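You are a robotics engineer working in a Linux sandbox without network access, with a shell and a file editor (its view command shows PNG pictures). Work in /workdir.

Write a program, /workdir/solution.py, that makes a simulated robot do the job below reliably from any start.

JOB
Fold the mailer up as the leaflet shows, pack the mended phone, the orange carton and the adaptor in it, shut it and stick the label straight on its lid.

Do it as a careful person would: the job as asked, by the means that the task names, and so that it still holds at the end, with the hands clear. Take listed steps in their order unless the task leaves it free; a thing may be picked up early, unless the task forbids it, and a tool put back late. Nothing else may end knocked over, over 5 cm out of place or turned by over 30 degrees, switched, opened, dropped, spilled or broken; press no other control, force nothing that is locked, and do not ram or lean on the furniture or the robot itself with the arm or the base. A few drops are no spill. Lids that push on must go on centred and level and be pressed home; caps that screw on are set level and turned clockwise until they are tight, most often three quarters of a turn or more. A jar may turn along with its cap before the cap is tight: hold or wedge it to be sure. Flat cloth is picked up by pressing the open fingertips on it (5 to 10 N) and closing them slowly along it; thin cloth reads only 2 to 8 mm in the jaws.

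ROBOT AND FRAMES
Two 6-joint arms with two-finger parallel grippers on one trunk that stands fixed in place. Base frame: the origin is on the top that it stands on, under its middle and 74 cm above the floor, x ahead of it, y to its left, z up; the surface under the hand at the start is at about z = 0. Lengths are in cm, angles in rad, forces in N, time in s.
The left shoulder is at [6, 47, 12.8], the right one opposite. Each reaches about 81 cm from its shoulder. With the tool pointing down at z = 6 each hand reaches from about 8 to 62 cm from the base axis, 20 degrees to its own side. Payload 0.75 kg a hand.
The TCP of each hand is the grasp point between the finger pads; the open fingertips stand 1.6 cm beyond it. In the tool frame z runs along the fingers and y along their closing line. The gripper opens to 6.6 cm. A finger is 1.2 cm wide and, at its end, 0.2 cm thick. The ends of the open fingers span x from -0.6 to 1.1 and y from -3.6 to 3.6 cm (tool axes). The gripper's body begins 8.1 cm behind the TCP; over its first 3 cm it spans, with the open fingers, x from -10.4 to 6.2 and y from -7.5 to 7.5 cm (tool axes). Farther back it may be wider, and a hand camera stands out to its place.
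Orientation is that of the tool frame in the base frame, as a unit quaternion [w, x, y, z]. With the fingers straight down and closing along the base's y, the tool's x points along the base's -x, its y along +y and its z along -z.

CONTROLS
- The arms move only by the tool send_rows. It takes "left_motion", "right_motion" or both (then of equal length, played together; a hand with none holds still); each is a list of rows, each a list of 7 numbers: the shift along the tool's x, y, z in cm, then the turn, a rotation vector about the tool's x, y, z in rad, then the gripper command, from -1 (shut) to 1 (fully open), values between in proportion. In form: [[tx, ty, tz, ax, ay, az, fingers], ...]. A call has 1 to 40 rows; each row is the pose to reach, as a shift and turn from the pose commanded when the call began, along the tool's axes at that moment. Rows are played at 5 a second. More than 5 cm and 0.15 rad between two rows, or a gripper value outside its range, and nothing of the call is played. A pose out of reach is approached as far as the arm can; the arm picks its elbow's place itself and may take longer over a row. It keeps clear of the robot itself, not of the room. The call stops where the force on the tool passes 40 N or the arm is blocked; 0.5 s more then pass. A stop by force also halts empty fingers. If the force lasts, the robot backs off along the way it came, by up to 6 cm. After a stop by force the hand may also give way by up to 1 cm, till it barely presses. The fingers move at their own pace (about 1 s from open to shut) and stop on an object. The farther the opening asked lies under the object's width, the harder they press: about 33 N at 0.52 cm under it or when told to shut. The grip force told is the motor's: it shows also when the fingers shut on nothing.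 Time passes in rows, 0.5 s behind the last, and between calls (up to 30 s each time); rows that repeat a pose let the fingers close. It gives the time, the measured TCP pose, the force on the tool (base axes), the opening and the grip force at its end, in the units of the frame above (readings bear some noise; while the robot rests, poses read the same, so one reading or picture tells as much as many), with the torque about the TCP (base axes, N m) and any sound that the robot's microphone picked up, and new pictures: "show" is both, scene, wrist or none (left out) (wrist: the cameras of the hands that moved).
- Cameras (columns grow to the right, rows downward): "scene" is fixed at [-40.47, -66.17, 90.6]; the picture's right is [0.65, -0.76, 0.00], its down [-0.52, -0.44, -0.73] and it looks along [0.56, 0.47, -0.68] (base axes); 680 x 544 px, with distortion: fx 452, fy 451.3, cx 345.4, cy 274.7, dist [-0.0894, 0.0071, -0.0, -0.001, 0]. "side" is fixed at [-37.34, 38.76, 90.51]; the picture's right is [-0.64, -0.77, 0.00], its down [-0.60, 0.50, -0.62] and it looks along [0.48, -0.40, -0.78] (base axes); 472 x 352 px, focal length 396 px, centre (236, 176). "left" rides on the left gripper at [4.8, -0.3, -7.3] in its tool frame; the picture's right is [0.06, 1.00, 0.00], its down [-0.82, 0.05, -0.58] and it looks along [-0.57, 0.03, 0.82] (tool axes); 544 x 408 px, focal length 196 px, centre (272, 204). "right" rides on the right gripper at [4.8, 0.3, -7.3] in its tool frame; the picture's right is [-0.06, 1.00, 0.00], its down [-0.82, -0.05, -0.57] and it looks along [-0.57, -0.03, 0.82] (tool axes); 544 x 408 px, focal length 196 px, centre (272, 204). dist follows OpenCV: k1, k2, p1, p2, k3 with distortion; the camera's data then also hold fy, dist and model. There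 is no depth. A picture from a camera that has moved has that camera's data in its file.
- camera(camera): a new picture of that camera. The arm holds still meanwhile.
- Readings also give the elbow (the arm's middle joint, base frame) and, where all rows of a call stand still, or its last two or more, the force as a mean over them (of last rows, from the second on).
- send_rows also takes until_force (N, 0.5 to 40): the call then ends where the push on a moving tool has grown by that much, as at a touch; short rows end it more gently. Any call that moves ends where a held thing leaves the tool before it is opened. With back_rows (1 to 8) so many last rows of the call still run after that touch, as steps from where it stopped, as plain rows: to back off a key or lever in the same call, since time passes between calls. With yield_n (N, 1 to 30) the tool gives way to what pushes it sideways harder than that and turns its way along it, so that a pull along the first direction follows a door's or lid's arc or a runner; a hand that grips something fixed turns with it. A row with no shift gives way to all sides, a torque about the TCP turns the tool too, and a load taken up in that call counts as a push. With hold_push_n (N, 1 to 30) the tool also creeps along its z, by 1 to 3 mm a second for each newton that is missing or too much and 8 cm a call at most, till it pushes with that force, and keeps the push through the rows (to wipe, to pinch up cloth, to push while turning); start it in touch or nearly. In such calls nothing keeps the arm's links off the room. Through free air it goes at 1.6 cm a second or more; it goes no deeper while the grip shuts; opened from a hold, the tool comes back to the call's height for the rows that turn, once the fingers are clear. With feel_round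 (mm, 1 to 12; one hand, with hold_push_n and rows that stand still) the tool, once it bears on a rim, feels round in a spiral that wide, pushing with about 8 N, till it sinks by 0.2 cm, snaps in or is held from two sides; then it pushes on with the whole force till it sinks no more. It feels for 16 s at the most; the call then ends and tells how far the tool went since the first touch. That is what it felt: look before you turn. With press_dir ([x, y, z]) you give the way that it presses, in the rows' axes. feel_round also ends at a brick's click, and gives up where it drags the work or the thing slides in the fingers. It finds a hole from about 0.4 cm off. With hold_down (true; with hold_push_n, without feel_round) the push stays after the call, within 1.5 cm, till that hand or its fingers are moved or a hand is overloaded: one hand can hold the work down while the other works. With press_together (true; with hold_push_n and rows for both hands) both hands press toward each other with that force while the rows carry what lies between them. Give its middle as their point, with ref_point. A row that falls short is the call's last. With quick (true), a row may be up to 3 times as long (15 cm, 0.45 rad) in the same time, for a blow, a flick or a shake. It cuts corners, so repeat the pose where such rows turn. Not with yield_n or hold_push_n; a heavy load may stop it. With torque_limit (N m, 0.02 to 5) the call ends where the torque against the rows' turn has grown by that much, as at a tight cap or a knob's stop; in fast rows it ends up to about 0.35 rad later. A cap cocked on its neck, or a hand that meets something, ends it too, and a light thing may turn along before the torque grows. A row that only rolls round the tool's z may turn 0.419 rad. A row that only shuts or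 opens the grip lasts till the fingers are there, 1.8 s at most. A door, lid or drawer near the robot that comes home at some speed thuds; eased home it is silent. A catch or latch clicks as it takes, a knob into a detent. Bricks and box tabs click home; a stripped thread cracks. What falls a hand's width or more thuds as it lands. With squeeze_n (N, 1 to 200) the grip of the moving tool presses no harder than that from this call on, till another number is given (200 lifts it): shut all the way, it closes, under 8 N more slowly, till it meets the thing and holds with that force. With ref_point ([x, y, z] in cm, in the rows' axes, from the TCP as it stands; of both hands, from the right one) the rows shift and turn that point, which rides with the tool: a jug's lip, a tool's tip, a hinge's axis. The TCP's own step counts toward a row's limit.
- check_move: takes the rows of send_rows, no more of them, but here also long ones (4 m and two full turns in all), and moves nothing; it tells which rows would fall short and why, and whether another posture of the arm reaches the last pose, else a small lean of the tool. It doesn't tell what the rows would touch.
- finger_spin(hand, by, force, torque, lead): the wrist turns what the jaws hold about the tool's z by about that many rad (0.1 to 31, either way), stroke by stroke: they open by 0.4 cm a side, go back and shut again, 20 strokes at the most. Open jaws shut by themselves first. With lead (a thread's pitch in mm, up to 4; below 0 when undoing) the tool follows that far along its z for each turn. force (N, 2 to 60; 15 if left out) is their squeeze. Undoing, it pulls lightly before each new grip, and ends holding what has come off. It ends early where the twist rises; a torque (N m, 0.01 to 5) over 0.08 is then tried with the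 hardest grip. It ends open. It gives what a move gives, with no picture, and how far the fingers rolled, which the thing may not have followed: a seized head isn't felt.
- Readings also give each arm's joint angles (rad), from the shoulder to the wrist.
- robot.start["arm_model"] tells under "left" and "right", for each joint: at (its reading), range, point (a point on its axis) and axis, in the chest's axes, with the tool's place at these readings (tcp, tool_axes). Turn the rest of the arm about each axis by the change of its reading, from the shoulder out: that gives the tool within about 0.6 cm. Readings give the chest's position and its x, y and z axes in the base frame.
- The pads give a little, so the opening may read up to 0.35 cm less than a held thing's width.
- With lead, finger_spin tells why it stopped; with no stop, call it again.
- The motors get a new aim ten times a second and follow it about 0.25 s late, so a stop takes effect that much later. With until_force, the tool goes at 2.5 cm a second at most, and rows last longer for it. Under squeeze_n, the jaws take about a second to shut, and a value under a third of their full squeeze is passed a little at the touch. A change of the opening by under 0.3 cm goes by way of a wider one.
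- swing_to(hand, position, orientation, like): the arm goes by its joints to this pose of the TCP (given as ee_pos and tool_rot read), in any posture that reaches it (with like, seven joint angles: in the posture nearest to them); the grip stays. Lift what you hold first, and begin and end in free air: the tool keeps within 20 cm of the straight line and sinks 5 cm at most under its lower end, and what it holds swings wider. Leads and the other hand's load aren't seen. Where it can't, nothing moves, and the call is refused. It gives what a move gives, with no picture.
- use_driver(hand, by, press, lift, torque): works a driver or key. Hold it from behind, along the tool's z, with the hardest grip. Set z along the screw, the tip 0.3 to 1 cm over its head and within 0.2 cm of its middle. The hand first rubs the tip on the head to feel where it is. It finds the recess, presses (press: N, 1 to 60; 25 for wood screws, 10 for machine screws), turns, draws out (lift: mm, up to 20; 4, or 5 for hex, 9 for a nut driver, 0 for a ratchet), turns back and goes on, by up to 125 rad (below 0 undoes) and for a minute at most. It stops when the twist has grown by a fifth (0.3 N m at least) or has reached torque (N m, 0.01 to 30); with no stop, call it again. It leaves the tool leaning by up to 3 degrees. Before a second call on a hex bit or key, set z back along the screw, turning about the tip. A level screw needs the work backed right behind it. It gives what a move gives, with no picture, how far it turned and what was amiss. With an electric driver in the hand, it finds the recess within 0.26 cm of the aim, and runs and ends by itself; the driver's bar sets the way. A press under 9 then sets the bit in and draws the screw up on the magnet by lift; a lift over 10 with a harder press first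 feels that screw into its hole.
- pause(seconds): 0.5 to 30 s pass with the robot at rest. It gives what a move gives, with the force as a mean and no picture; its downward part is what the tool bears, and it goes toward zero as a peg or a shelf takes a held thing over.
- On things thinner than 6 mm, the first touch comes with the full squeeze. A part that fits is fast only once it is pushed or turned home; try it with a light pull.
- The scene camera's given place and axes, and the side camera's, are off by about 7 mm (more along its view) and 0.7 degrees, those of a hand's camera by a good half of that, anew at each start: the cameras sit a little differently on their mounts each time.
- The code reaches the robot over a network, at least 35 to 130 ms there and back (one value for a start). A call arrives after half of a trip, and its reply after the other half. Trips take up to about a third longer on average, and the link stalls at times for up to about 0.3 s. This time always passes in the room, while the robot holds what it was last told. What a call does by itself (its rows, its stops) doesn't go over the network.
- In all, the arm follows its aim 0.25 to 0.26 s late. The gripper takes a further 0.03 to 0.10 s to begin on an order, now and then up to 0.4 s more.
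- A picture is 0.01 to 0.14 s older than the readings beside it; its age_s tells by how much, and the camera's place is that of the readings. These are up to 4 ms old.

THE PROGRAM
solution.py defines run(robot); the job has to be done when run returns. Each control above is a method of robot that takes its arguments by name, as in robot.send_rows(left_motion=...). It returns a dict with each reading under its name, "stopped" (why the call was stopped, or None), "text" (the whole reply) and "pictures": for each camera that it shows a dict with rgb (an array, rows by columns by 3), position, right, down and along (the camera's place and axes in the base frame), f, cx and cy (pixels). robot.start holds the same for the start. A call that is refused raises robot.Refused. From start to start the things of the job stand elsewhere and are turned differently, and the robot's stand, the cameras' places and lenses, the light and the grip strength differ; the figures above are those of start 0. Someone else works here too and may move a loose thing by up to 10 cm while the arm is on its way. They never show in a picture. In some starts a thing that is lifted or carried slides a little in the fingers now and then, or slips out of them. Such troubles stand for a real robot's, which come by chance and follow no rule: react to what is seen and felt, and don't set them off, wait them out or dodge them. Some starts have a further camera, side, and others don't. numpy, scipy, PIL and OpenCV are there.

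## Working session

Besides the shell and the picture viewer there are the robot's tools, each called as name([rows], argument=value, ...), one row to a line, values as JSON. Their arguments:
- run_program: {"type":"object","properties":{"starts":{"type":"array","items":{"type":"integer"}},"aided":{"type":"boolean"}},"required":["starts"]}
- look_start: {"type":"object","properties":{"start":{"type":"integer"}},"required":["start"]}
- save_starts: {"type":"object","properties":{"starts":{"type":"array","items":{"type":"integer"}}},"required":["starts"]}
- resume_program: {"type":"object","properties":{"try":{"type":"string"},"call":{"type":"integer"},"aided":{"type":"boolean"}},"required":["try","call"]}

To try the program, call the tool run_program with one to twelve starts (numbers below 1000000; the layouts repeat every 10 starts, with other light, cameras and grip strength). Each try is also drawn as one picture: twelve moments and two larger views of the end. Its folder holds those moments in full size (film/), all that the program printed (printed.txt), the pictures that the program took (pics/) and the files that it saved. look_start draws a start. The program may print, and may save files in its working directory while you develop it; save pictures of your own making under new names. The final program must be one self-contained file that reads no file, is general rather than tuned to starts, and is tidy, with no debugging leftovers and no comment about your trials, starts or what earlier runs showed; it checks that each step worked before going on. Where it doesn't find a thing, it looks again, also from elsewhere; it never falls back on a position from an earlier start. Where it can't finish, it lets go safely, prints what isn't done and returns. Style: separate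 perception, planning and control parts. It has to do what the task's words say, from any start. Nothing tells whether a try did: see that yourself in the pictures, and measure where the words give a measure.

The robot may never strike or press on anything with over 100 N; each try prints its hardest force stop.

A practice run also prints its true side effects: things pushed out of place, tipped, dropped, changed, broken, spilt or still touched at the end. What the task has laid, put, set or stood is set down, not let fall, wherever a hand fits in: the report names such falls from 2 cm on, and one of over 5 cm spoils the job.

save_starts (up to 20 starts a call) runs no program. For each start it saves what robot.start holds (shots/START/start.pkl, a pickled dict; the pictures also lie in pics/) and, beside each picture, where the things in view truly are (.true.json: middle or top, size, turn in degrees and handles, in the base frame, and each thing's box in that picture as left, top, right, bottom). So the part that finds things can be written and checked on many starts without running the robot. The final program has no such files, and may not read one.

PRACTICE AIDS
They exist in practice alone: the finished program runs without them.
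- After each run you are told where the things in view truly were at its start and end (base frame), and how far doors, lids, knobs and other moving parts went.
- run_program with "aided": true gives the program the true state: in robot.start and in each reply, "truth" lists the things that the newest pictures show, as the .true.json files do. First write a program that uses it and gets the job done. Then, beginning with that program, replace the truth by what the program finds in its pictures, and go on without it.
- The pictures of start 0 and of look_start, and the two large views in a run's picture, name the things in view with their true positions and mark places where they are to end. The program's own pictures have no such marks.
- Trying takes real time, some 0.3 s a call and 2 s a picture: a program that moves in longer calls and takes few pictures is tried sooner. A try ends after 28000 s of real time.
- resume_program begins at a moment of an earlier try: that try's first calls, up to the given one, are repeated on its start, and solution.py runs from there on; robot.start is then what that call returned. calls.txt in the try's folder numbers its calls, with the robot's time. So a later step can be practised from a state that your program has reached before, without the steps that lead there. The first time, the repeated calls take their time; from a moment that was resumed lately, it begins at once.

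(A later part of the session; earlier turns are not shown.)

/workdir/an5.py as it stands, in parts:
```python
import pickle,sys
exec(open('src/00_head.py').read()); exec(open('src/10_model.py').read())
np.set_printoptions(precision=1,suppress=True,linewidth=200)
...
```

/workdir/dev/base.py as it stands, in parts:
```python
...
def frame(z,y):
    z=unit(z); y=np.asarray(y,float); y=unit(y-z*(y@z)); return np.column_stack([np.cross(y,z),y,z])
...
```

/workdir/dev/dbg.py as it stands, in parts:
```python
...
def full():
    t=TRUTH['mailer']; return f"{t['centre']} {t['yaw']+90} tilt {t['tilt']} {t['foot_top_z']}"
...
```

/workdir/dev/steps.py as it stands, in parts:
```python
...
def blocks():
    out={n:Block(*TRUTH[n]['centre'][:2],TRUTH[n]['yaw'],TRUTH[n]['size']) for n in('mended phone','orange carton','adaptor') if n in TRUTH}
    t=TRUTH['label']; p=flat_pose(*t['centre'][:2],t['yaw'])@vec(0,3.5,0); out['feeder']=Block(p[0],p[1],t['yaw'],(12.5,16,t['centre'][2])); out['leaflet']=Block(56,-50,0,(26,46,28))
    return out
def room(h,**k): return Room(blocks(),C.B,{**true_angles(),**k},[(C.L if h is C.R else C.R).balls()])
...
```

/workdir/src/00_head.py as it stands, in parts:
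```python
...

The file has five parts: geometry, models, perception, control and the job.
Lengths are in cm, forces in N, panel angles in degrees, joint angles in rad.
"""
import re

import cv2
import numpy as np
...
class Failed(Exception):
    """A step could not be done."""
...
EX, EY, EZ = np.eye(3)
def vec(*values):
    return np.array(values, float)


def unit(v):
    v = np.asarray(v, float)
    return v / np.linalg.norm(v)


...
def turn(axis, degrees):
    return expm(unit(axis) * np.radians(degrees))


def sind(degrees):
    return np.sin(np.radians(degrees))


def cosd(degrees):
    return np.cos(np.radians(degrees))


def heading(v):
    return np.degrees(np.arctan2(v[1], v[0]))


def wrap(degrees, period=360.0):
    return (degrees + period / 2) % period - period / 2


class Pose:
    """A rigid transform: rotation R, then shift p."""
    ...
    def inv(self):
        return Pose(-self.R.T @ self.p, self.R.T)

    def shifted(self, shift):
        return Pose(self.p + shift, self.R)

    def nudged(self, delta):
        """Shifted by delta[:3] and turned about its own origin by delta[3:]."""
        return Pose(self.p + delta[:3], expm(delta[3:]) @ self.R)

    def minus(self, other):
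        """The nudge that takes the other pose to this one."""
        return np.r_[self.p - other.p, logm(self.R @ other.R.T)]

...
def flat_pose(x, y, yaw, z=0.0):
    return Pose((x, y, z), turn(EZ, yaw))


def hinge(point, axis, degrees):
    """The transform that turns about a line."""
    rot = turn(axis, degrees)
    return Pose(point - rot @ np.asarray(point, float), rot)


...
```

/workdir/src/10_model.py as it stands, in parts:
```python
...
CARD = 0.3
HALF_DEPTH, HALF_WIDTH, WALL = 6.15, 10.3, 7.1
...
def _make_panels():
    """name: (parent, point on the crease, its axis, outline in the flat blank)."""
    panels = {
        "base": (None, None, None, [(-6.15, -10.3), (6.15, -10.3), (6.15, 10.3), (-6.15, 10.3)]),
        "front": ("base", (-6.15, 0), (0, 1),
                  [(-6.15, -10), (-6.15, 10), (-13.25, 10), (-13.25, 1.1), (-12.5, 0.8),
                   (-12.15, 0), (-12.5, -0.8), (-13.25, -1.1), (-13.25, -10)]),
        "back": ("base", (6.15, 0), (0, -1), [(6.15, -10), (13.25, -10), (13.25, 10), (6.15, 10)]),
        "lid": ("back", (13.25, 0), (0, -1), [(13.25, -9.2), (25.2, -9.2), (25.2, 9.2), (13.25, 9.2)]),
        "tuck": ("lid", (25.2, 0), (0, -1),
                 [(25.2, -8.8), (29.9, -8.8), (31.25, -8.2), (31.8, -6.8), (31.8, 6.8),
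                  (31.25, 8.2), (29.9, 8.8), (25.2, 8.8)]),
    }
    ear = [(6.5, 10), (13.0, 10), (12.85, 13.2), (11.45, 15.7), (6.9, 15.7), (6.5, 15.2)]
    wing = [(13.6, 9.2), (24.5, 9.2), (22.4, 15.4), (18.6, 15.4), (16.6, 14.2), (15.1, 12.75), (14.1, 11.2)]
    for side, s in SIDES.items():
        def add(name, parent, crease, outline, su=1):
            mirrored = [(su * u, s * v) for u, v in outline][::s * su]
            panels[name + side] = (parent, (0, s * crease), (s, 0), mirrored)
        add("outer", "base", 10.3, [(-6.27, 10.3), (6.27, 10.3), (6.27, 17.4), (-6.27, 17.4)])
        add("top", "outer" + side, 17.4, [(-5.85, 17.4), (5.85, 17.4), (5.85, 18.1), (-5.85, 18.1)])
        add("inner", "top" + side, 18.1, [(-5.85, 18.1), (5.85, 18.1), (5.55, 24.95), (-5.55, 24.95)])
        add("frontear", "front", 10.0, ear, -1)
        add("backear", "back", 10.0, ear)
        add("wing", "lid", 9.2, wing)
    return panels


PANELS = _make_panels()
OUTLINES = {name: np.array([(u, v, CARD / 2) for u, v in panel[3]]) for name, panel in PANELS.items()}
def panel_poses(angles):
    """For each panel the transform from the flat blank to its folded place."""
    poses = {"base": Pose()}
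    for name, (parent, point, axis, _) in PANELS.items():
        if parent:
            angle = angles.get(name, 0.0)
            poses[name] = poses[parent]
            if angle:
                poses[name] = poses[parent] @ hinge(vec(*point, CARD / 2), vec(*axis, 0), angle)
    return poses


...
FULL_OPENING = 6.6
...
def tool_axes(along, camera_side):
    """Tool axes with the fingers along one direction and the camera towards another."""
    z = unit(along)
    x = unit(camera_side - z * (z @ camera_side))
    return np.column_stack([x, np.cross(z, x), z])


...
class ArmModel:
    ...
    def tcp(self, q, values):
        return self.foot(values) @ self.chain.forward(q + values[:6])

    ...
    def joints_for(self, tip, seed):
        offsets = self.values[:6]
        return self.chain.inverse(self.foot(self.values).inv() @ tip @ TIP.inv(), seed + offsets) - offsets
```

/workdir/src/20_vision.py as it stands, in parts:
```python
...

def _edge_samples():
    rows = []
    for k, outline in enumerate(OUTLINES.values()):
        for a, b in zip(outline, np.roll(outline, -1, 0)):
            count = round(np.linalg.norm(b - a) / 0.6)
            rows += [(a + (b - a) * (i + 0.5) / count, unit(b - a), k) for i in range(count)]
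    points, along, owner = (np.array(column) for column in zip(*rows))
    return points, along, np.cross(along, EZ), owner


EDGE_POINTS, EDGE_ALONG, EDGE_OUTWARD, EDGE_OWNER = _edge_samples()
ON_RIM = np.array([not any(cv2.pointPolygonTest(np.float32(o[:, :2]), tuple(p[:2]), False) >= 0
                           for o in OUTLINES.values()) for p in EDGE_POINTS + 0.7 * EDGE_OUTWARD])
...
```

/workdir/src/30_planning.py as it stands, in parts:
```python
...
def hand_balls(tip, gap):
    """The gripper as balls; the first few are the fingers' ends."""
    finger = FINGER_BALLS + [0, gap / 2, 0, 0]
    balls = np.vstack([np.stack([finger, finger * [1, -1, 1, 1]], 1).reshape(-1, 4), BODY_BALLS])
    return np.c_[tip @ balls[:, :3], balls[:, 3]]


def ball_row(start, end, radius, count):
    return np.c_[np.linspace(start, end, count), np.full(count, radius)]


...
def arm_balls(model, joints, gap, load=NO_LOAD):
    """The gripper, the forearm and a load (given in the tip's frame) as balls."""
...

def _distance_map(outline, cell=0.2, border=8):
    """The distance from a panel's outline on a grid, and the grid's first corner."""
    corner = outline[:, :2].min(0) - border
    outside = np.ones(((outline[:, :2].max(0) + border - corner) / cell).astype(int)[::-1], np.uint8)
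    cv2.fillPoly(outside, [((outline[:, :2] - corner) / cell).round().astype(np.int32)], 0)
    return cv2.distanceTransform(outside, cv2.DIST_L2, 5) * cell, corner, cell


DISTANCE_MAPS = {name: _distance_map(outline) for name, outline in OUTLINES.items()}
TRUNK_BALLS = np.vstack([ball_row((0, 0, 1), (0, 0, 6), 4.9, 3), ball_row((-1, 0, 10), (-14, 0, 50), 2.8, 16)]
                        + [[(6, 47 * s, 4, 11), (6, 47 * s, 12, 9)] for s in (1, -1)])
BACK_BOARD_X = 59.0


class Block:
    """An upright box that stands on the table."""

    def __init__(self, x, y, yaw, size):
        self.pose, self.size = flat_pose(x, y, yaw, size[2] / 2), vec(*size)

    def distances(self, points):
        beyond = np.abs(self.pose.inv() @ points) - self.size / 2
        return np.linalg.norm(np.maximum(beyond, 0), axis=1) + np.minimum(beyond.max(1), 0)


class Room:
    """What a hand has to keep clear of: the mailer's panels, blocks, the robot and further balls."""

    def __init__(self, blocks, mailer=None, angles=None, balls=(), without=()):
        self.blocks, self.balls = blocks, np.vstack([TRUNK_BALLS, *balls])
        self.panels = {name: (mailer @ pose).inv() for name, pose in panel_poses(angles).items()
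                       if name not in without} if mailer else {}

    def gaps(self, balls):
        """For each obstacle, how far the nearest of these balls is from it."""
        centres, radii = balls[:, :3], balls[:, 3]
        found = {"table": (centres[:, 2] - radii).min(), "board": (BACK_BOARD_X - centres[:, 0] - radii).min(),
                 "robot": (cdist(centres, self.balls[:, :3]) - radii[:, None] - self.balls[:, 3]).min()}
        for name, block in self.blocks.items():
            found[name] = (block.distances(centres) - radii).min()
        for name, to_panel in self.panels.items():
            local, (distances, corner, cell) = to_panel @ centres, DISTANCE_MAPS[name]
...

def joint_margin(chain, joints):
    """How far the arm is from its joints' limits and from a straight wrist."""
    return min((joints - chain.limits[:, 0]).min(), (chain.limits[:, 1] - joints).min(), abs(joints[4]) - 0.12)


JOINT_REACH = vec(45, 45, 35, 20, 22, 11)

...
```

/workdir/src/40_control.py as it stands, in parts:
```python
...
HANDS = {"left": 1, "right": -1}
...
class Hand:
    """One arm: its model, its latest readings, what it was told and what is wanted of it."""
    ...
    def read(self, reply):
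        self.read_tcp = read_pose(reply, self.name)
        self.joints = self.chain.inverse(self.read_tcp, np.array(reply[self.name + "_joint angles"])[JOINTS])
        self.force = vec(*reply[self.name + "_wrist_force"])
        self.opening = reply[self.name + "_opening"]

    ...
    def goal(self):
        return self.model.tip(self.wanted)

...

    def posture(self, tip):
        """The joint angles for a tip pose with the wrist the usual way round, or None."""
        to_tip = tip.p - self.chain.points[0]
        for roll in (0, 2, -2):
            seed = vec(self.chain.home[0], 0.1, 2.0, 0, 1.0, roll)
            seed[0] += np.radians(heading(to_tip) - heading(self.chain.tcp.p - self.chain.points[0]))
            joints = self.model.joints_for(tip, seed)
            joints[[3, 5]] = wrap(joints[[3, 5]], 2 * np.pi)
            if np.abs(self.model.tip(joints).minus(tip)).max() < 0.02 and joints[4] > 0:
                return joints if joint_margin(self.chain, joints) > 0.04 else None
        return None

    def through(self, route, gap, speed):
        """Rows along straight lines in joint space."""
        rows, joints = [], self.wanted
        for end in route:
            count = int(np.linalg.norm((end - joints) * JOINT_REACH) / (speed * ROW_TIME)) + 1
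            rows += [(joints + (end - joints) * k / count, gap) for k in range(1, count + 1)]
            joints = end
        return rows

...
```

View /workdir/pics/a.png

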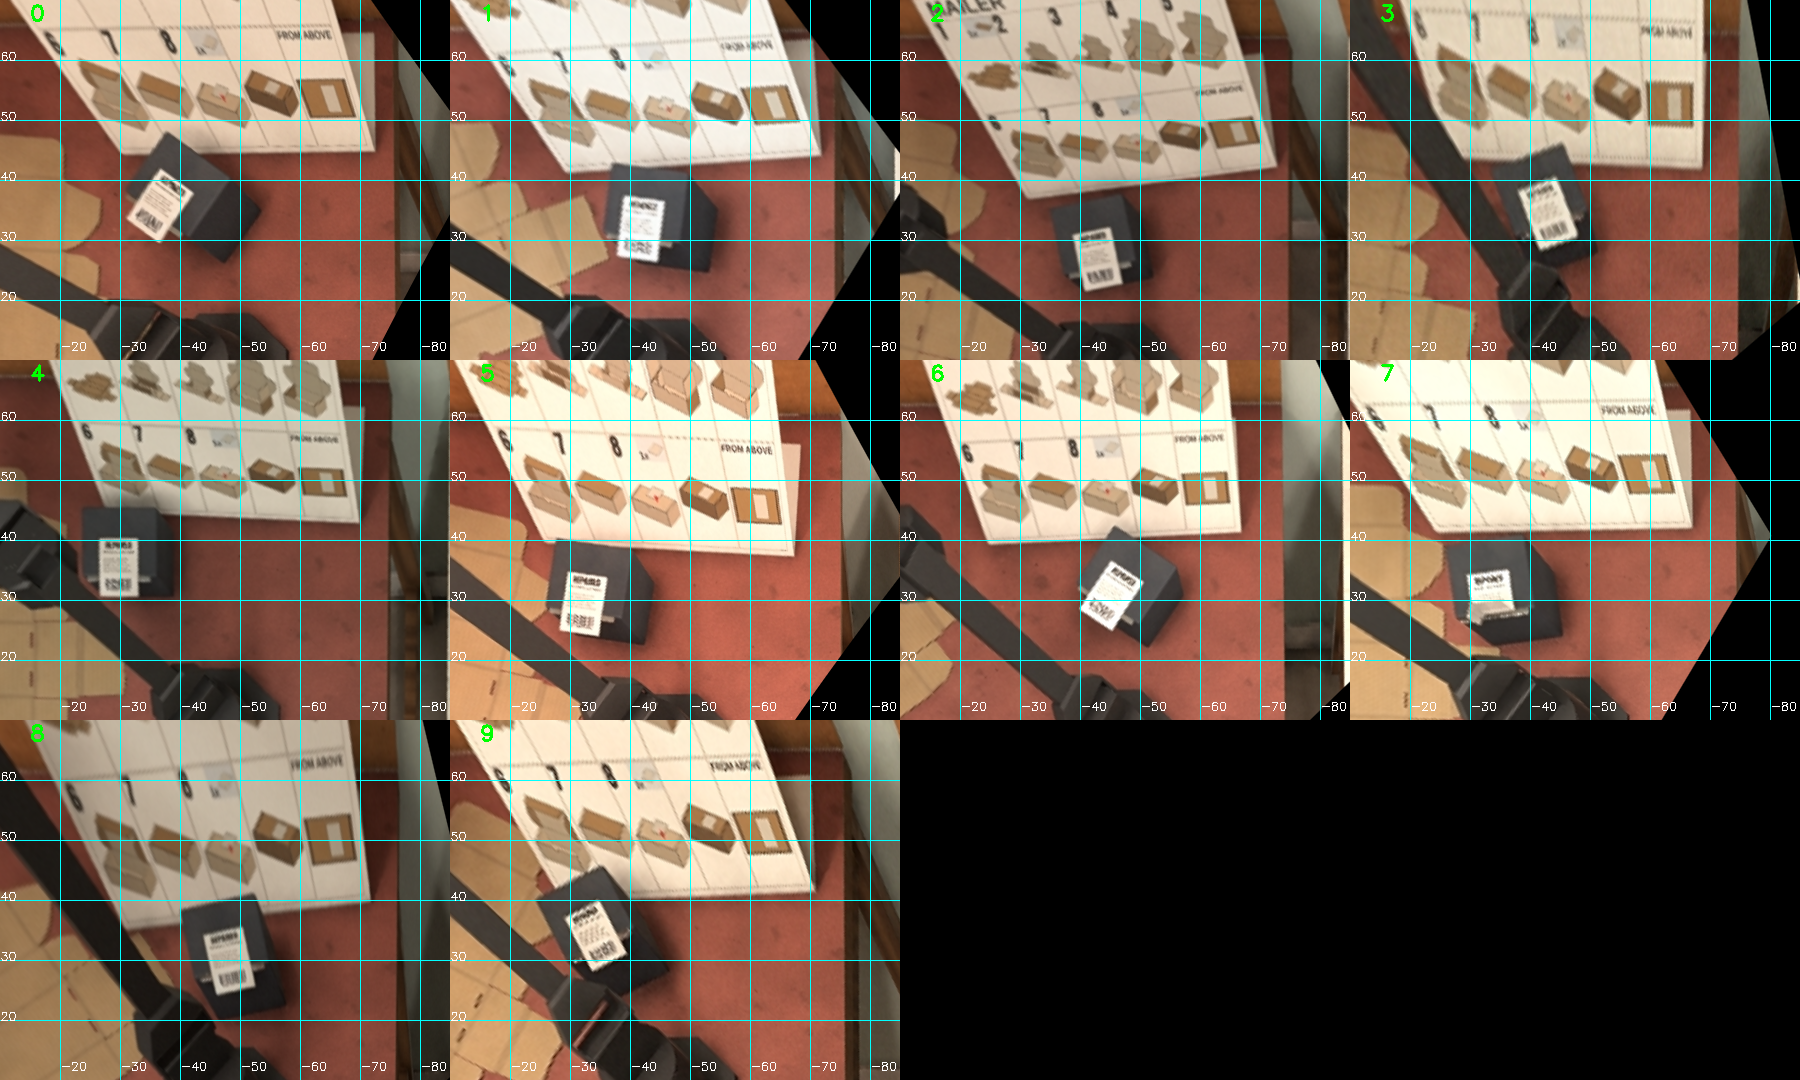

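```bash
cd /workdir; cp -r src src_old
python3 - <<'E'
import re
p='src/10_model.py'; s=open(p).read()
s=s.replace('''"base": (None, None, None, [''','''"base": (None, (6.15, 0), (0, 1), [''')
s=s.replace('''    """name: (parent, point on the crease, its axis, outline in the flat blank)."""''','''    """name: (parent, point on the crease, its axis, outline in the flat blank).

    The base's own angle tips the whole mailer up about the base's back edge.
    """''')
s=s.replace('''    poses = {"base": Pose()}
    for name, (parent, point, axis, _) in PANELS.items():
        if parent:
            angle = angles.get(name, 0.0)
            poses[name] = poses[parent]
            if angle:
                poses[name] = poses[parent] @ hinge(vec(*point, CARD / 2), vec(*axis, 0), angle)
    return poses
''','''    poses = {}
    for name, (parent, point, axis, _) in PANELS.items():
        poses[name] = poses[parent] if parent else Pose()
        if angles.get(name):
            poses[name] = poses[name] @ hinge(vec(*point, CARD / 2), vec(*axis, 0), angles[name])
    return poses


def _edge_samples():
    """Points along all panels' outlines, with the edge's direction, its outside and its panel's number."""
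    rows = []
    for k, outline in enumerate(OUTLINES.values()):
        for a, b in zip(outline, np.roll(outline, -1, 0)):
            count = round(np.linalg.norm(b - a) / 0.6)
            rows += [(a + (b - a) * (i + 0.5) / count, unit(b - a), k) for i in range(count)]
    points, along, owner = (np.array(column) for column in zip(*rows))
    return points, along, np.cross(along, EZ), owner


EDGE_POINTS, EDGE_ALONG, EDGE_OUTWARD, EDGE_OWNER = _edge_samples()


def _distance_map(outline, cell=0.1, border=8):
    """The distance from a panel on a grid in its plane, the grid's first corner and its cell."""
    corner = outline[:, :2].min(0) - border
    outside = np.ones(((outline[:, :2].max(0) + border - corner) / cell).astype(int)[::-1], np.uint8)
    cv2.fillPoly(outside, [((outline[:, :2] - corner) / cell).round().astype(np.int32)], 0)
    return cv2.distanceTransform(outside, cv2.DIST_L2, 5) * cell, corner, cell


DISTANCE_MAPS = {name: _distance_map(outline) for name, outline in OUTLINES.items()}


def beside_panel(name, points):
    """How far points of the flat blank's frame lie beside a panel, seen from above."""
    distances, corner, cell = DISTANCE_MAPS[name]
    index = np.clip((points[..., :2] - corner) / cell + 0.5, 0, vec(*distances.shape[::-1]) - 1).astype(int)
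    return distances[index[..., 1], index[..., 0]]


def folded_edges(angles):
    """The panels' edge points in the mailer's frame."""
    poses = panel_poses(angles).values()
    return np.vstack([pose @ EDGE_POINTS[EDGE_OWNER == k] for k, pose in enumerate(poses)])


# Length, width and height of the things to pack, of the label and of its feeder.
ITEMS = {"phone": vec(11.4, 4.8, 1.6), "carton": vec(6.6, 4.6, 1.6), "adaptor": vec(6.4, 3.8, 2.1)}
LABEL = vec(9.0, 6.0, 0.0)
FEEDER = vec(12.0, 12.0, 7.5)
FEEDER_BEHIND_LABEL = 3.8


class Block:
    """A box, by the pose of its middle and its size."""

    def __init__(self, pose, size):
        self.pose, self.size = pose, vec(*size)

    @staticmethod
    def standing(x, y, yaw, size):
        return Block(flat_pose(x, y, yaw, size[2] / 2), size)

    def corners(self):
        return self.pose @ (np.array(list(product((-0.5, 0.5), repeat=3))) * self.size)

    def distances(self, points):
        beyond = np.abs(self.pose.inv() @ points) - self.size / 2
        return np.linalg.norm(np.maximum(beyond, 0), axis=-1) + np.minimum(beyond.max(-1), 0)

    def balls(self):
        """Balls that fill a flat block."""
        radius = self.size[2] / 2 + 0.2
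        x, y = (np.linspace(radius - 0.2 - side / 2, side / 2 - radius + 0.2, int(side / 2) + 1) for side in self.size[:2])
        centres = self.pose @ np.array([(a, b, 0) for a in x for b in y])
        return np.c_[centres, np.full(len(centres), radius)]
''')
open(p,'w').write(s)
p='src/00_head.py'; s=open(p).read()
s=s.replace("import re\n","import re\nfrom itertools import product\n").replace("five parts: geometry, models, perception, control and the job","six parts: geometry, models, perception, planning, control and the job")
open(p,'w').write(s)
p='src/20_vision.py'; s=open(p).read()
i=s.index('def _edge_samples'); j=s.index('ON_RIM =')
s=s[:i]+s[j:]
s=re.sub(r'ON_RIM = np.array.*?\n\n','ON_RIM = np.all([beside_panel(name, EDGE_POINTS + 0.7 * EDGE_OUTWARD) > 0 for name in PANELS], axis=0)\n\n',s,flags=re.S,count=1)
open(p,'w').write(s)
p='src/30_planning.py'; s=open(p).read()
i=s.index('def _distance_map'); j=s.index('def joint_margin')
s=s[:i]+'''TRUNK_BALLS = np.vstack([ball_row((0, 0, 1), (0, 0, 6), 4.9, 3), ball_row((-1, 0, 10), (-14, 0, 50), 2.8, 16)]
                        + [[(6, 47 * s, 4, 11), (6, 47 * s, 12, 9)] for s in (1, -1)])
# The board behind the table, and the back corners, where the leaflet's stand and the tape are kept.
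KEEP_OUT = {"board": Block.standing(69.5, 0, 0, (20, 200, 90)), "tape": Block.standing(54, 42, 0, (14, 30, 6)),
            "leaflet foot": Block.standing(50, -50, 0, (24, 50, 8)), "leaflet": Block.standing(52, -50, 0, (20, 50, 17)),
            "leaflet top": Block.standing(55, -50, 0, (14, 50, 30))}


class Room:
    """What a hand has to keep clear of: blocks, the mailer's panels, the robot and further balls."""

    def __init__(self, blocks, mailer=None, angles=None, balls=()):
        self.blocks, self.balls = {**KEEP_OUT, **blocks}, np.vstack([TRUNK_BALLS, *balls])
        self.panels = {name: (mailer @ pose).inv() for name, pose in panel_poses(angles).items()} if mailer else {}

    def gaps(self, balls):
        """For each obstacle, how far the nearest of these balls is from it."""
        centres, radii = balls[:, :3], balls[:, 3]
        found = {"table": (centres[:, 2] - radii).min(),
                 "robot": (cdist(centres, self.balls[:, :3]) - radii[:, None] - self.balls[:, 3]).min()}
        for name, block in self.blocks.items():
            found[name] = (block.distances(centres) - radii).min()
        for name, to_panel in self.panels.items():
            local = to_panel @ centres
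            found[name] = (np.hypot(beside_panel(name, local), local[:, 2] - CARD / 2) - CARD / 2 - radii).min()
        return found

    def clearance(self, balls, but=()):
        return min(gap for name, gap in self.gaps(balls).items() if name not in but)


'''+s[j:]
open(p,'w').write(s)
E
cat > src/35_moves.py <<'E'


# ---- the hands' paths, in the mailer's frame ----

def look_up(table, x):
    """The other columns of a table at a value of its first."""
    first, *others = np.array(table, float).T
    return [np.interp(x, first, column) for column in others]


def finger_at(point, axes, gap, towards):
    """The waypoint (tip pose, opening) that puts the finger on the side `towards` at a point."""
    return Pose(point, axes) @ Pose((0, -np.sign(axes[:, 1] @ towards) * gap / 2, 0)), gap


def backed(waypoint, distance):
    return waypoint[0] @ Pose((0, 0, -distance)), waypoint[1]


def raised(waypoint, height):
    return waypoint[0].shifted(height * EZ), waypoint[1]


def opened(waypoint, gap):
    return waypoint[0], gap


SHUT_FINGER_EDGES = np.array([(x, s * y, -depth) for depth in np.arange(0, 8, 0.1) for s in (1, -1)
                              for x in (-0.5 - 0.31 * depth, 0.5 + 0.24 * depth)
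                              for y in (0.073 * depth, 0.23 + 0.34 * depth)])


def stick_behind(angles, panels, u, v, axes):
    """The waypoint at which the shut fingers just touch the back of level panels, their tip behind a point."""
    pose = panel_poses(angles)[panels[0]]
    points = SHUT_FINGER_EDGES @ (pose.R.T @ axes).T + (u, v, 0)
    behind = np.any([beside_panel(name, points) == 0 for name in panels], axis=0)
    return Pose(pose @ vec(u, v, -points[behind, 2].max()), axes), 0


# A stance is (azimuth, tilt, camera): see Moves.stance.
# (back wall's angle, distance from its crease, v, azimuth, tilt)
BACK_WALL_UP = [(25, 13.9, 14, 90, 56), (38, 13.9, 13.8, 80, 62), (52, 13.5, 13.3, 65, 72), (70, 12, 12, 55, 72),
                (85, 9, 8, 55, 62), (100, 6, 5, 55, 52), (115, 6, 4, 52, 48), (130, 6, 3, 50, 45),
                (145, 6, 3, 45, 42), (160, 6, 3, 45, 42), (170, 6, 3, 45, 42)]
BACK_WALL_RELEASE = [(150, 6, 4, 50, 45), (130, 6, 4, 50, 45), (110, 6, 4, 50, 45), (90, 6, 4, 50, 45), (65, 6, 6, 60, 62)]
# Strokes of (ear's angle, stance). The lid is in the way of a back ear, so that takes two.
EAR_STROKES = {"front": [[(-15, 150, 25, -60), (15, 140, 22, -60), (45, 120, 22, -30), (75, 100, 22, 0),
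                          (105, 100, 22, 0), (135, 80, 20, 0), (170, 60, 22, 0)]],
               "back": [[(-15, 65, 52, 120), (20, 72, 52, 125), (105, 80, 52, 150)],
                        [(35, 165, 40, 10), (90, 165, 33, 0), (170, 168, 33, 0)]]}
# (outer wall's angle, angle of the two further creases, distance from the base, tilt, camera)
SIDE_UP = [(10, 0, 13.7, 30, 30), (25, 4, 13.2, 30, 30), (45, 6, 12.8, 32, 30), (60, 8, 12.6, 35, 30),
           (75, 10, 12.5, 35, 30), (90, 12, 12.5, 35, 25)]
# (inner wall's angle to the base, distance from its crease, tilt, camera, opening, outer (1) or inner (-1) finger)
SIDE_OVER = [(125, 4.6, 35, 20, 4, 1), (140, 4.5, 37, 18, 4, 1), (148, 4.5, 38, 18, 2, 1), (151, 4.4, 34, 18, 0, 1),
             (152, 4.3, 24, 15, 0, -1), (153, 4.2, 23, 15, 3, -1), (154, 4, 24, 15, 6.6, -1)]
SIDE_DOWN = [(161, 4, 31, 15, 6.3, -1), (170, 4, 32, 15, 5.9, -1), (190, 4, 28, 12, 5.7, -1),
             (210, 4, 20, 8, 4.9, -1), (230, 4.2, 12, 4, 3.8, -1)]
# (wing's angle, lid's angle, stance)
WING_STROKE = [(-15, 8, 45, 45, 170), (15, 8, 45, 45, 170), (45, 8, 60, 28, 150), (75, 3, 75, 25, 150),
               (105, 3, 115, 25, 125), (135, -5, 135, 25, 120), (155, -8, 150, 35, 120), (176, -8, 165, 45, 120)]
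# For each thing its v in the box, and the way (u, z, lean) of the middle of its underside.
WAYS_IN = {"phone": (1.5, [(-1.3, 9, 22), (0.3, 5.5, 19), (3.1, 2.2, 18), (3.4, 1.15, 18)]),
           "carton": (4, [(-1.5, 9, 22), (-1.1, 5.5, 10), (-1.4, 2.8, 0), (-1.7, 0.8, -2)]),
           "adaptor": (-3.8, [(-1.5, 9, 22), (-1.1, 5.5, 10), (-1.4, 2.8, 0), (-1.7, 0.5, -1)])}
GRASP_HEIGHT = 0.5
# (lid's angle from shut, tuck flap's angle, the fingers' distances from their crease on lid and flap, tilt)
LID_DOWN = [(99, 59, 1.5, 4.2, 40), (92, 88, 2, 4.3, 40), (70, 100, 3, 4.3, 35), (45, 110, 4, 4.2, 25),
            (33, 110, 4, 4, 20), (22, 100, 4, 3.3, 15)]
# (lid's angle from shut, distance from the flap's crease, lean, tilt)
LID_HOME = [(15, 3.5, 15, 10), (8, 3, 8, 5), (0, 3, 0, 0)]
LID_TOP, LID_MIDDLE = 7.15, 0.2


class Moves:
    """Waypoints for one hand. The figures are the left hand's; for the right hand they are mirrored."""

    def __init__(self, side):
        self.side, self.suffix = side, "L" if side > 0 else "R"
        self.mirror, self.outward = vec(1, side, 1), side * EY

    def stance(self, azimuth, tilt, camera):
        """Tool axes: the hand leans by tilt towards azimuth, and its camera looks from the heading `camera`."""
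        body = vec(cosd(azimuth) * sind(tilt), sind(azimuth) * sind(tilt), cosd(tilt))
        return tool_axes(-self.mirror * body, self.mirror * vec(cosd(camera), sind(camera), 0))

    def at(self, u, v, z, stance, gap=0):
        return Pose(self.mirror * (u, v, z), self.stance(*stance)), gap

    def parked(self):
        """In the base frame."""
        return self.at(26, 30, 27, (0, 0, 135), FULL_OPENING)

    def in_notch(self, slack=0.0, z=0.0):
        """Shut fingers in the notch between a back ear and a wing."""
        return self.at(13.8 + slack / 4, 12.3 + slack, z, (90, 12, 0))

    # -- holding --

    def on_back_wall(self):
        return self.at(8.9, -3.5, CARD, (85, 35, 170))

    def on_base(self):
        return self.at(0, -1, CARD, (70, 35, 136))

    def on_base_from_front(self):
        return self.at(-3.3, 3, CARD, (180, 42, 0), 5)

    def on_base_at_back(self):
        return self.at(3, 0, CARD, (100, 30, 0))

    def round_front_wall(self, angle, height=5.3, gap=0):
        pose, _ = self.at(-HALF_DEPTH, 6, CARD / 2 + height, (90, 25, 90))
        return hinge(vec(-HALF_DEPTH, 0, CARD / 2), EY, angle - 90) @ pose, gap

    # -- front and back wall --

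    def before_edge(self, distance, z, base_angle=0):
        """One finger before the blank's front edge, which is tipped up about the back crease."""
        edge = hinge(vec(HALF_DEPTH, 0, 0), EY, base_angle) @ (self.mirror * (-13.25, 6, 0))
        return finger_at(edge + (-distance, 0, z), self.stance(180, 8, 90), 5, -EX)

    def at_front(self, u, z):
        axes = turn(EY, -35) @ self.stance(90, 15, 90)
        return finger_at(self.mirror * (u, 6, z), axes, 3, -EX)

    def behind_front_wall(self, angle):
        u, _, z = panel_poses({"front": angle})["front"] @ vec(-HALF_DEPTH - 5.5, 0, -0.05)
        return self.at_front(u, z)

    def under_wing(self, outside=0.0, z=0.8):
        return self.at(19.8, 14 + outside, z, (90, 52, 90))

    def behind_back_wall(self, angle, distance, v, azimuth, tilt):
        panels = ["back", "backear" + self.suffix, "lid", "wing" + self.suffix]
        return stick_behind({"back": angle}, panels, HALF_DEPTH + distance, self.side * v,
                            self.stance(azimuth, tilt, azimuth))

    # -- ears --

    def round_back_ear(self, wall_angle, ear_angle, gap=0):
        name = "backear" + self.suffix
        pose, _ = self.at(HALF_DEPTH, 13.6, CARD / 2 + 3.8, (90, 40, 90))
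        on_ear = panel_poses({"back": 90})["back"].inv() @ pose
        return panel_poses({"back": wall_angle, name: ear_angle})[name] @ on_ear, gap

    def behind_ear(self, wall, stroke, angle, wall_angle=86):
        name = wall + "ear" + self.suffix
        return stick_behind({wall: wall_angle, name: angle}, [name], 9.15 if wall == "back" else -9.15,
                            self.side * 14.3, self.stance(*look_up(stroke, angle)))

    # -- side walls --

    def on_inner_wall(self, outer, top, inner, distance):
        names = [name + self.suffix for name in ("outer", "top", "inner")]
        return panel_poses(dict(zip(names, (outer, top, inner))))[names[2]] @ (self.mirror * (-1.2, 18.1 + distance, -0.05))

    def under_side(self, v, z):
        return finger_at(self.mirror * (-1.2, v, z), self.stance(90, 30, 30), 4, self.outward)

    def raising_side(self, outer, bend, distance, tilt, camera):
        axes = turn(EY, -5 * outer / 90) @ self.stance(90, tilt, camera)
        return finger_at(self.on_inner_wall(outer, bend, bend, distance - 7.8), axes, 4, self.outward)

    def curling_side(self, angle, distance, tilt, camera, gap, finger):
        top = min(angle - 102, 92)
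        axes = turn(EY, -5) @ self.stance(90, tilt, camera)
        return finger_at(self.on_inner_wall(90, top, angle - 90 - top, distance), axes, gap, finger * self.outward)

    def astride_side(self, z, gap):
        return finger_at(self.mirror * (-1.2, 10.5, z), turn(EY, -5) @ self.stance(90, 0, 0), gap, self.outward)

    def on_ridge(self, u=-2.0):
        return self.at(u, 9.65, 7.6, (90, 0, 60))

    # -- wings, tuck flap and lid --

    def behind_wing(self, angle, lid_angle=None):
        name = "wing" + self.suffix
        usual, *stance = look_up(WING_STROKE, angle)
        angles = {"back": 86, "lid": usual if lid_angle is None else lid_angle, name: angle}
        return stick_behind(angles, [name], 18.3, self.side * 13.8, self.stance(*stance))

    def round_tuck(self, lid_angle, tuck_angle, gap=0):
        axes = tool_axes(-EX * cosd(20) - self.outward * sind(20), self.outward)
        return panel_poses({"back": 85, "lid": lid_angle, "tuck": tuck_angle})["tuck"] @ Pose(
            self.mirror * (28.8, 2, CARD / 2), axes), gap

    def astride_lid(self, ajar, tuck_angle, on_lid, on_tuck, tilt):
        """One finger behind the lid and one behind the tuck flap."""
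        poses = panel_poses({"back": 86, "lid": 94 - ajar, "tuck": tuck_angle})
        a, b = poses["lid"] @ vec(25.2 - on_lid, 0, 0), poses["tuck"] @ vec(25.2 + on_tuck, 0, 0)
        down = np.cross(EY, unit(a - b))
        down *= -np.sign(down[2])
        return Pose((a + b) / 2, tool_axes(down * cosd(tilt) - self.outward * sind(tilt), self.outward)), np.linalg.norm(a - b)

    def on_lid(self, ajar, distance, lean, tilt):
        point = panel_poses({"back": 87, "lid": 93 - ajar})["lid"] @ vec(25.2 - distance, 0, -CARD / 2)
        return finger_at(point, turn(EY, -lean) @ self.stance(90, tilt, 90), FULL_OPENING, EX)

    # -- packing and labelling --

    def packing(self, name, stage):
        """The tip's pose on the way into the box, for a thing that is held as planned."""
        v, way = WAYS_IN[name]
        u, z, lean = way[stage]
        return Pose(self.mirror * (u, v, z), turn(EY, -lean)) @ Pose((0, 0, GRASP_HEIGHT), self.stance(0, 0, 90))

    def with_label(self, x, z, elevation, gap=0):
        """The fingers point along x and down; the rear or lower one is at (x, z)."""
        axes = tool_axes(vec(cosd(elevation), 0, -sind(elevation)), self.outward)
        return finger_at(vec(x, 0, z), axes, gap, -EX)

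    def dabbing(self, u, v=0.0, height=0.0):
        return self.at(u, v, LID_TOP + height, (60, 30, 150))


# ---- where the mailer is worked on ----

WALLS_UP = {"front": 87, "back": 85}
LEFT_ROLLED = {**WALLS_UP, "outerL": 90, "topL": 85, "innerL": 95, "frontearL": 90, "backearL": 90}
TRAY = {**LEFT_ROLLED, "outerR": 90, "topR": 85, "innerR": 95, "frontearR": 90, "backearR": 90}


def side_keys(moves):
    """The waypoints of the work on one side that need the most room."""
    return ([moves.behind_ear(wall, stroke, angle) for wall, strokes in EAR_STROKES.items() for stroke in strokes
             for angle in (stroke[0][0], stroke[-1][0])]
            + [moves.under_side(26.5, 0.3), moves.curling_side(*SIDE_OVER[0]), moves.on_ridge()]
            + [moves.raising_side(*row) for row in SIDE_UP[1:5:2]] + [moves.round_front_wall(87, 9, 3)])


def work_phases():
    """For each phase: the mailer's usual place, its shape, and each hand's key waypoints."""
    left, right = Moves(1), Moves(-1)
    walls = {"left": [left.in_notch(), left.on_back_wall(), left.on_base(), left.on_base_at_back(), left.under_wing(3)]
             + [left.behind_back_wall(*row) for row in BACK_WALL_UP[::3]] + side_keys(left),
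             "right": [right.in_notch(), right.before_edge(1.5, 0), right.at_front(-15.5, 0.5), right.behind_front_wall(165),
                       right.on_base_from_front(), right.round_front_wall(87, 9, 3)]
             + [right.round_back_ear(90, angle, 3) for angle in (0, -50, -102)]}
    second_side = {"left": [left.round_front_wall(87, 9, 3)] + [left.round_tuck(-5, angle) for angle in (0, 116)],
                   "right": side_keys(right)}
    for hand, moves in (("left", left), ("right", right)):
        second_side[hand] += [moves.behind_wing(angle) for angle in (-25, 75, 176)]
    packing = {"left": [(left.packing(name, stage), 6) for name in ITEMS for stage in (0, -1)]
               + [backed(left.astride_lid(*LID_DOWN[0]), 4), left.astride_lid(*LID_DOWN[1]), left.dabbing(3)],
               "right": [right.with_label(-2, LID_TOP + 8, 42), right.with_label(-8, LID_TOP + 2, 42, 2)]}
    return {"walls": (flat_pose(26, -5, 0), {}, walls),
            "second side": (flat_pose(23, 4, 0), LEFT_ROLLED, second_side),
            "packing": (flat_pose(26, 2, 0), TRAY, packing)}


def swept_balls(place, angles, keys):
    """The room that the mailer and the grippers take up in a phase."""
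    edges = place @ folded_edges(angles)
    return np.vstack([np.c_[edges, np.full(len(edges), 0.3)]]
                     + [hand_balls(place @ pose, gap) for waypoints in keys.values() for pose, gap in waypoints])


def choose_place(hands, phase, room):
    """The place nearest to a phase's usual one at which everything has room and is within reach."""
    usual, angles, keys = phase
    balls = swept_balls(Pose(), angles, keys)
    steps = sorted(product(range(-6, 5), range(-8, 13), range(-20, 21, 5)), key=lambda d: d[0] ** 2 + d[1] ** 2 / 2 + d[2] ** 2 / 6)
    for needed in (1.2, 0.4):
        for x, y, yaw in steps:
            place = flat_pose(*usual.p[:2] + (x, y), usual.yaw + yaw)
            if room.clearance(np.c_[place @ balls[:, :3], balls[:, 3]], but=["table"]) > needed and all(
                    within_reach(hands[name], place @ pose, gap, room) for name in keys for pose, gap in keys[name]):
                return place
    raise Failed("there is no room to work on the mailer")


def within_reach(hand, tip, gap, room):
    joints = posture(hand.model, tip)
    return (joints is not None and joint_margin(hand.model.chain, joints) > 0.1
            and room.clearance(arm_balls(hand.model, joints, gap), but=["table"]) > 0.3)


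def slide_route(start, goal, angles, room):
    """Poses by which the mailer slides over the table past what stands on it."""
    edges = folded_edges(angles)
    balls = np.c_[edges, np.full(len(edges), 0.3)]

    def poses(*corners):
        legs = [(a, b.minus(a)) for a, b in zip(corners, corners[1:])]
        return [a.nudged(d * share) for a, d in legs
                for share in np.linspace(0, 1, int(np.linalg.norm(d * [1, 1, 1, 30, 30, 30]) / 1.5) + 2)[1:]]

    def cost(route):
        gaps = [room.gaps(np.c_[pose @ edges, balls[:, 3]]) for pose in route]
        crowding = [max(1.5 - gap[name], 0) ** 2 * (0.2 if name in KEEP_OUT else 1) for gap in gaps for name in room.blocks]
        return len(route) + 10 * sum(crowding)

    ways = product(*[(a, (a + b) / 2, b) for a, b in zip((*start.p[:2], start.yaw), (*goal.p[:2], goal.yaw))])
    return min((poses(start, flat_pose(*way), goal) for way in ways), key=cost)


def free_spot(hand, name, taken, room):
    """A place to set a thing aside: clear of the balls `taken`, and easy to pick from again."""
    size, shoulder = ITEMS[name], hand.model.chain.points[0]
    for x, y in sorted(product(range(4, 46, 2), range(20, 58, 2)), key=lambda p: (p[0] - 30) ** 2 + (p[1] - 34) ** 2):
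        block = Block.standing(x, y, heading(vec(x, y, 0) - shoulder), size)
        if ((block.distances(taken[:, :3]) - taken[:, 3]).min() > 2.5 and room.clearance(block.balls(), but=["table"]) > 3
                and grasp_for(hand, block, room, 1.5)):
            return block
    raise Failed(f"there is no free spot for the {name}")


def grasp_for(hand, block, room, needed=0.0):
    """The best tip pose to take a thing across its width from above, or None."""
    options = []
    for sign in (1, -1):
        tip = Pose((*block.pose.p[:2], block.pose.p[2] - block.size[2] / 2 + GRASP_HEIGHT), tool_axes(-EZ, sign * block.pose.R[:, 0]))
        joints = posture(hand.model, tip)
        if joints is not None and posture(hand.model, tip.shifted(6 * EZ)) is not None:
            clearance = room.clearance(arm_balls(hand.model, joints, FULL_OPENING), but=["table"])
            if clearance > needed:
                options.append((min(clearance, 2) + joint_margin(hand.model.chain, joints) - abs(joints[5]) / 4, tip))
    return max(options, key=lambda option: option[0])[1] if options else None
E
python3 - <<'E'
p='/workdir/src/40_control.py'; s=open(p).read()
i=s.index('    def posture(self, tip):'); j=s.index('    def through(self')
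s=s[:i]+s[j:]
open(p,'w').write(s)
p='/workdir/src/30_planning.py'; s=open(p).read()
s=s.replace('''JOINT_REACH =''','''def posture(model, tip):
    """The joint angles for a tip pose with the wrist the usual way round, or None."""
    chain = model.chain
    waist = chain.home[0] + np.radians(heading(tip.p - chain.points[0]) - heading(chain.tcp.p - chain.points[0]))
    for roll in (0, 2, -2):
        joints = model.joints_for(tip, vec(waist, 0.1, 2.0, 0, 1.0, roll))
        joints[[3, 5]] = wrap(joints[[3, 5]], 2 * np.pi)
        if np.abs(model.tip(joints).minus(tip)).max() < 0.02 and joints[4] > 0:
            return joints if joint_margin(chain, joints) > 0.04 else None
    return None


JOINT_REACH =''')
open(p,'w').write(s)
E
cat > off.py <<'E'
import glob,pickle,json,time
exec(''.join(open(f).read() for f in sorted(glob.glob('/workdir/src/[0-5]*.py'))))
np.set_printoptions(precision=2, suppress=True, linewidth=200)
START=pickle.load(open('/workdir/shots/2/start.pkl','rb'))
HH={n:Hand(START,n) for n in HANDS}
NAMES={'mended phone':'phone','orange carton':'carton','adaptor':'adaptor'}
def truth_of(s):
    T={}
    for k in (s%10,s%10+10):
        for f in glob.glob(f'/workdir/shots/{k}/pics/*.true.json'):
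            for t in json.load(open(f))['things']: T.setdefault(t['name'],t)
    return T
def layout(s):
    T=truth_of(s); m=T['mailer']; l=T['label']; F=flat_pose(*l['centre'][:2],l['yaw']+90)
    return flat_pose(*m['centre'][:2],m['yaw']+90),{v:Block.standing(*T[k]['centre'][:2],T[k]['yaw']+90,ITEMS[v]) for k,v in NAMES.items()},F
def gp(room,balls,n=3,but=('table',)):
    g=room.gaps(balls); return ' '.join(f'{k} {g[k]:.1f}' for k in sorted((k for k in g if k not in but),key=g.get)[:n])
E
cat > /tmp/a.py <<'E'
exec(open('/workdir/off.py').read())
PH=work_phases()
for k,(place,ang,keys) in PH.items():
    print(k)
    for n in keys:
        for pose,gap in keys[n]:
            q=posture(HH[n].model,place@pose); r=Room({})
            if q is None: print('  ',n,pose.p,'NONE'); continue
            m=joint_margin(HH[n].chain,q); b=arm_balls(HH[n].model,q,gap)
            if m<.35 or r.clearance(b,['table'])<3: print('  ',n,pose.p,round(m,2),q,gp(r,b,2))
for s in range(10):
    B,items,F=layout(s); print(s,F.p,F.yaw,end=' ')
    fd=Block.standing(*(F@vec(2.6,0,0))[:2],F.yaw,FEEDER+(2.5,0,0)); t=time.time()
    for k in PH:
        try: p=choose_place(HH,PH[k],Room({'feeder':fd})); print(p.p[:2],round(p.yaw),end=' | ')
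        except Failed as e: print(e)
    print(round(time.time()-t,1))
E
python3 /tmp/a.py
```

```text
walls
   left [19.8 17.   0.8] 0.64 [ 0.43  0.59  1.72  1.25  0.86 -2.04] tape 2.1 board 5.9
   left [-0.31 24.95  1.19] 0.34 [ 0.7   0.    2.44  0.88  0.52 -2.72] robot 11.2 tape 15.6
   right [ 13.8 -12.3   0. ] 0.42 [ 0.64  0.4   1.77  0.22  0.86 -2.63] leaflet -0.9 leaflet foot -0.0
   right [-14.27  -6.     1.36] 0.69 [ 1.77  0.19  2.23 -0.96  0.81  0.84] robot 2.6 leaflet foot 27.8
   right [-3.3 -3.   0.3] 0.79 [ 1.52  0.43  1.93 -0.93  0.99 -1.  ] robot 3.0 leaflet foot 20.7
   right [  6.15 -13.6    3.95] 0.58 [ 0.51  0.1   2.26  1.06  0.7  -1.88] leaflet foot 1.9 leaflet 2.0
   right [  8.91 -12.31   3.95] 0.74 [ 0.49  0.48  1.65  0.65  1.37 -2.21] leaflet -2.5 leaflet top -1.1
   right [ 9.67 -9.25  3.95] 0.24 [ 0.69  0.87  0.94  0.33  1.95 -2.64] leaflet 4.4 leaflet top 5.4
second side
   right [  8.67 -13.83   2.98] 0.78 [ 0.58  0.44  1.9   1.14  1.03 -1.01] leaflet -0.4 leaflet foot 2.5
   right [ -0.31 -24.95   1.19] 0.35 [ 0.75 -0.08  2.54  0.91  0.48 -2.71] robot 8.5 leaflet foot 9.5
packing
   right [-7.33  0.    9.89] 0.65 [ 1.64  0.57  1.35 -0.85  1.39  0.31] robot 1.8 leaflet foot 32.6
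0 [ 29.2 -42.6   0. ] -37.0 [22. -3.] 10 | [21.  4.] 0 | [26.  2.] 0 | 1.3
1 [ 26.1 -48.7   0. ] -8.0 [22. -3.] 10 | [21.  4.] 0 | [26.  2.] 0 | 1.3
2 [ 24.  -46.6   0. ] 12.0 [22. -3.] 10 | [21.  4.] 0 | [26.  2.] 0 | 1.3
3 [ 26.4 -45.7   0. ] 21.0 [22. -3.] 10 | [21.  4.] 0 | [26.  2.] 0 | 1.3
4 [ 29.4 -33.5   0. ] 0.0 [21. -2.] 10 | [22.  7.] 0 | [26.  2.] 0 | 6.8
5 [ 26.9 -36.3   0. ] -9.0 [22. -3.] 10 | [21.  5.] 0 | [26.  2.] 0 | 1.2
6 [ 27.7 -48.2   0. ] -34.00000000000001 [22. -3.] 10 | [21.  4.] 0 | [26.  2.] 0 | 1.3
7 [ 24.1 -40.2   0. ] 8.0 [22. -3.] 10 | [21.  4.] 0 | [26.  2.] 0 | 1.3
8 [ 23.8 -50.4   0. ] 13.0 [22. -3.] 10 | [21.  4.] 0 | [26.  2.] 0 | 1.3
9 [ 26.3 -40.2   0. ] 26.999999999999996 [22. -3.] 10 | [21.  4.] 0 | [26.  2.] 0 | 1.3
```

```bash
cd /workdir; python3 - <<'E'
p='/workdir/src/30_planning.py'; s=open(p).read()
i=s.index('KEEP_OUT = {'); j=s.index('class Room')
s=s[:i]+'''KEEP_OUT = {"board": Block.standing(69.5, 0, 0, (20, 200, 90)), "tape": Block.standing(55, 42, 0, (13, 30, 5)),
            "leaflet": Block(Pose((39, -50, 0), turn(EY, 30)) @ Pose((8, 0, 15)), (16, 51, 34))}


'''+s[j:]
open(p,'w').write(s)
p='/workdir/src/35_moves.py'; s=open(p).read()
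s=s.replace("self.stance(90, 15, 90)","self.stance(90, 20, 90)").replace("self.at(-3.3, 3, CARD, (180, 42, 0), 5)","self.at(-3.3, 4, CARD, (170, 42, 0), 5)").replace("d[2] ** 2 / 6","d[2] ** 2 / 2").replace('flat_pose(26, -5, 0), {}','flat_pose(25, -2, 0), {}').replace("flat_pose(23, 4, 0)","flat_pose(23, 5, 0)")
open(p,'w').write(s)
E
python3 /tmp/a.py
```

```text
walls
   left [3.  0.  0.3] 0.34 [ 1.09  0.47  1.73  0.34  0.46 -2.3 ] robot 12.5 leaflet 24.4
   left [19.8 17.   0.8] 0.69 [ 0.37  0.54  1.82  1.26  0.88 -2.12] tape 1.1 board 6.9
   left [-0.31 24.95  1.19] 0.25 [ 0.62 -0.07  2.53  0.9   0.54 -2.8 ] robot 8.4 tape 18.3
   right [ 13.8 -12.3   0. ] 0.5 [ 0.71  0.43  1.72  0.21  0.86 -2.55] leaflet 2.6 board 14.3
   right [-14.27  -6.     1.36] 0.64 [ 1.79  0.23  2.18 -1.05  0.76  0.91] robot 0.7 leaflet 30.6
   right [-3.3 -4.   0.3] 0.77 [ 1.54  0.42  1.95 -1.    0.89 -0.84] robot 1.4 leaflet 22.5
   right [  8.91 -12.31   3.95] 0.72 [ 0.56  0.5   1.62  0.68  1.34 -2.16] leaflet 2.1 board 11.4
   right [ 9.67 -9.25  3.95] 0.21 [ 0.74  0.93  0.82  0.37  1.99 -2.56] leaflet 7.4 board 7.6
second side
   right [ -0.31 -24.95   1.19] 0.35 [ 0.78 -0.06  2.51  0.9   0.47 -2.67] robot 9.3 leaflet 13.1
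packing
   right [-7.33  0.    9.89] 0.65 [ 1.64  0.57  1.35 -0.85  1.39  0.31] robot 1.8 leaflet 34.4
0 [ 29.2 -42.6   0. ] -37.0 [25. -3.] 0 | [23.  5.] 0 | [26.  2.] 0 | 0.2
1 [ 26.1 -48.7   0. ] -8.0 [25. -3.] 0 | [23.  5.] 0 | [26.  2.] 0 | 0.2
2 [ 24.  -46.6   0. ] 12.0 [25. -3.] 0 | [23.  5.] 0 | [26.  2.] 0 | 0.2
3 [ 26.4 -45.7   0. ] 21.0 [25. -3.] 0 | [23.  5.] 0 | [26.  2.] 0 | 0.2
4 [ 29.4 -33.5   0. ] 0.0 [21. -1.] 10 | [22.  7.] 0 | [26.  2.] 0 | 2.0
5 [ 26.9 -36.3   0. ] -9.0 [25. -3.] 0 | [22.  6.] 0 | [26.  2.] 0 | 0.2
6 [ 27.7 -48.2   0. ] -34.00000000000001 [25. -3.] 0 | [23.  5.] 0 | [26.  2.] 0 | 0.2
7 [ 24.1 -40.2   0. ] 8.0 [25. -3.] 0 | [23.  5.] 0 | [26.  2.] 0 | 0.2
8 [ 23.8 -50.4   0. ] 13.0 [25. -3.] 0 | [23.  5.] 0 | [26.  2.] 0 | 0.2
9 [ 26.3 -40.2   0. ] 26.999999999999996 [25. -3.] 0 | [23.  5.] 0 | [26.  2.] 0 | 0.2
```

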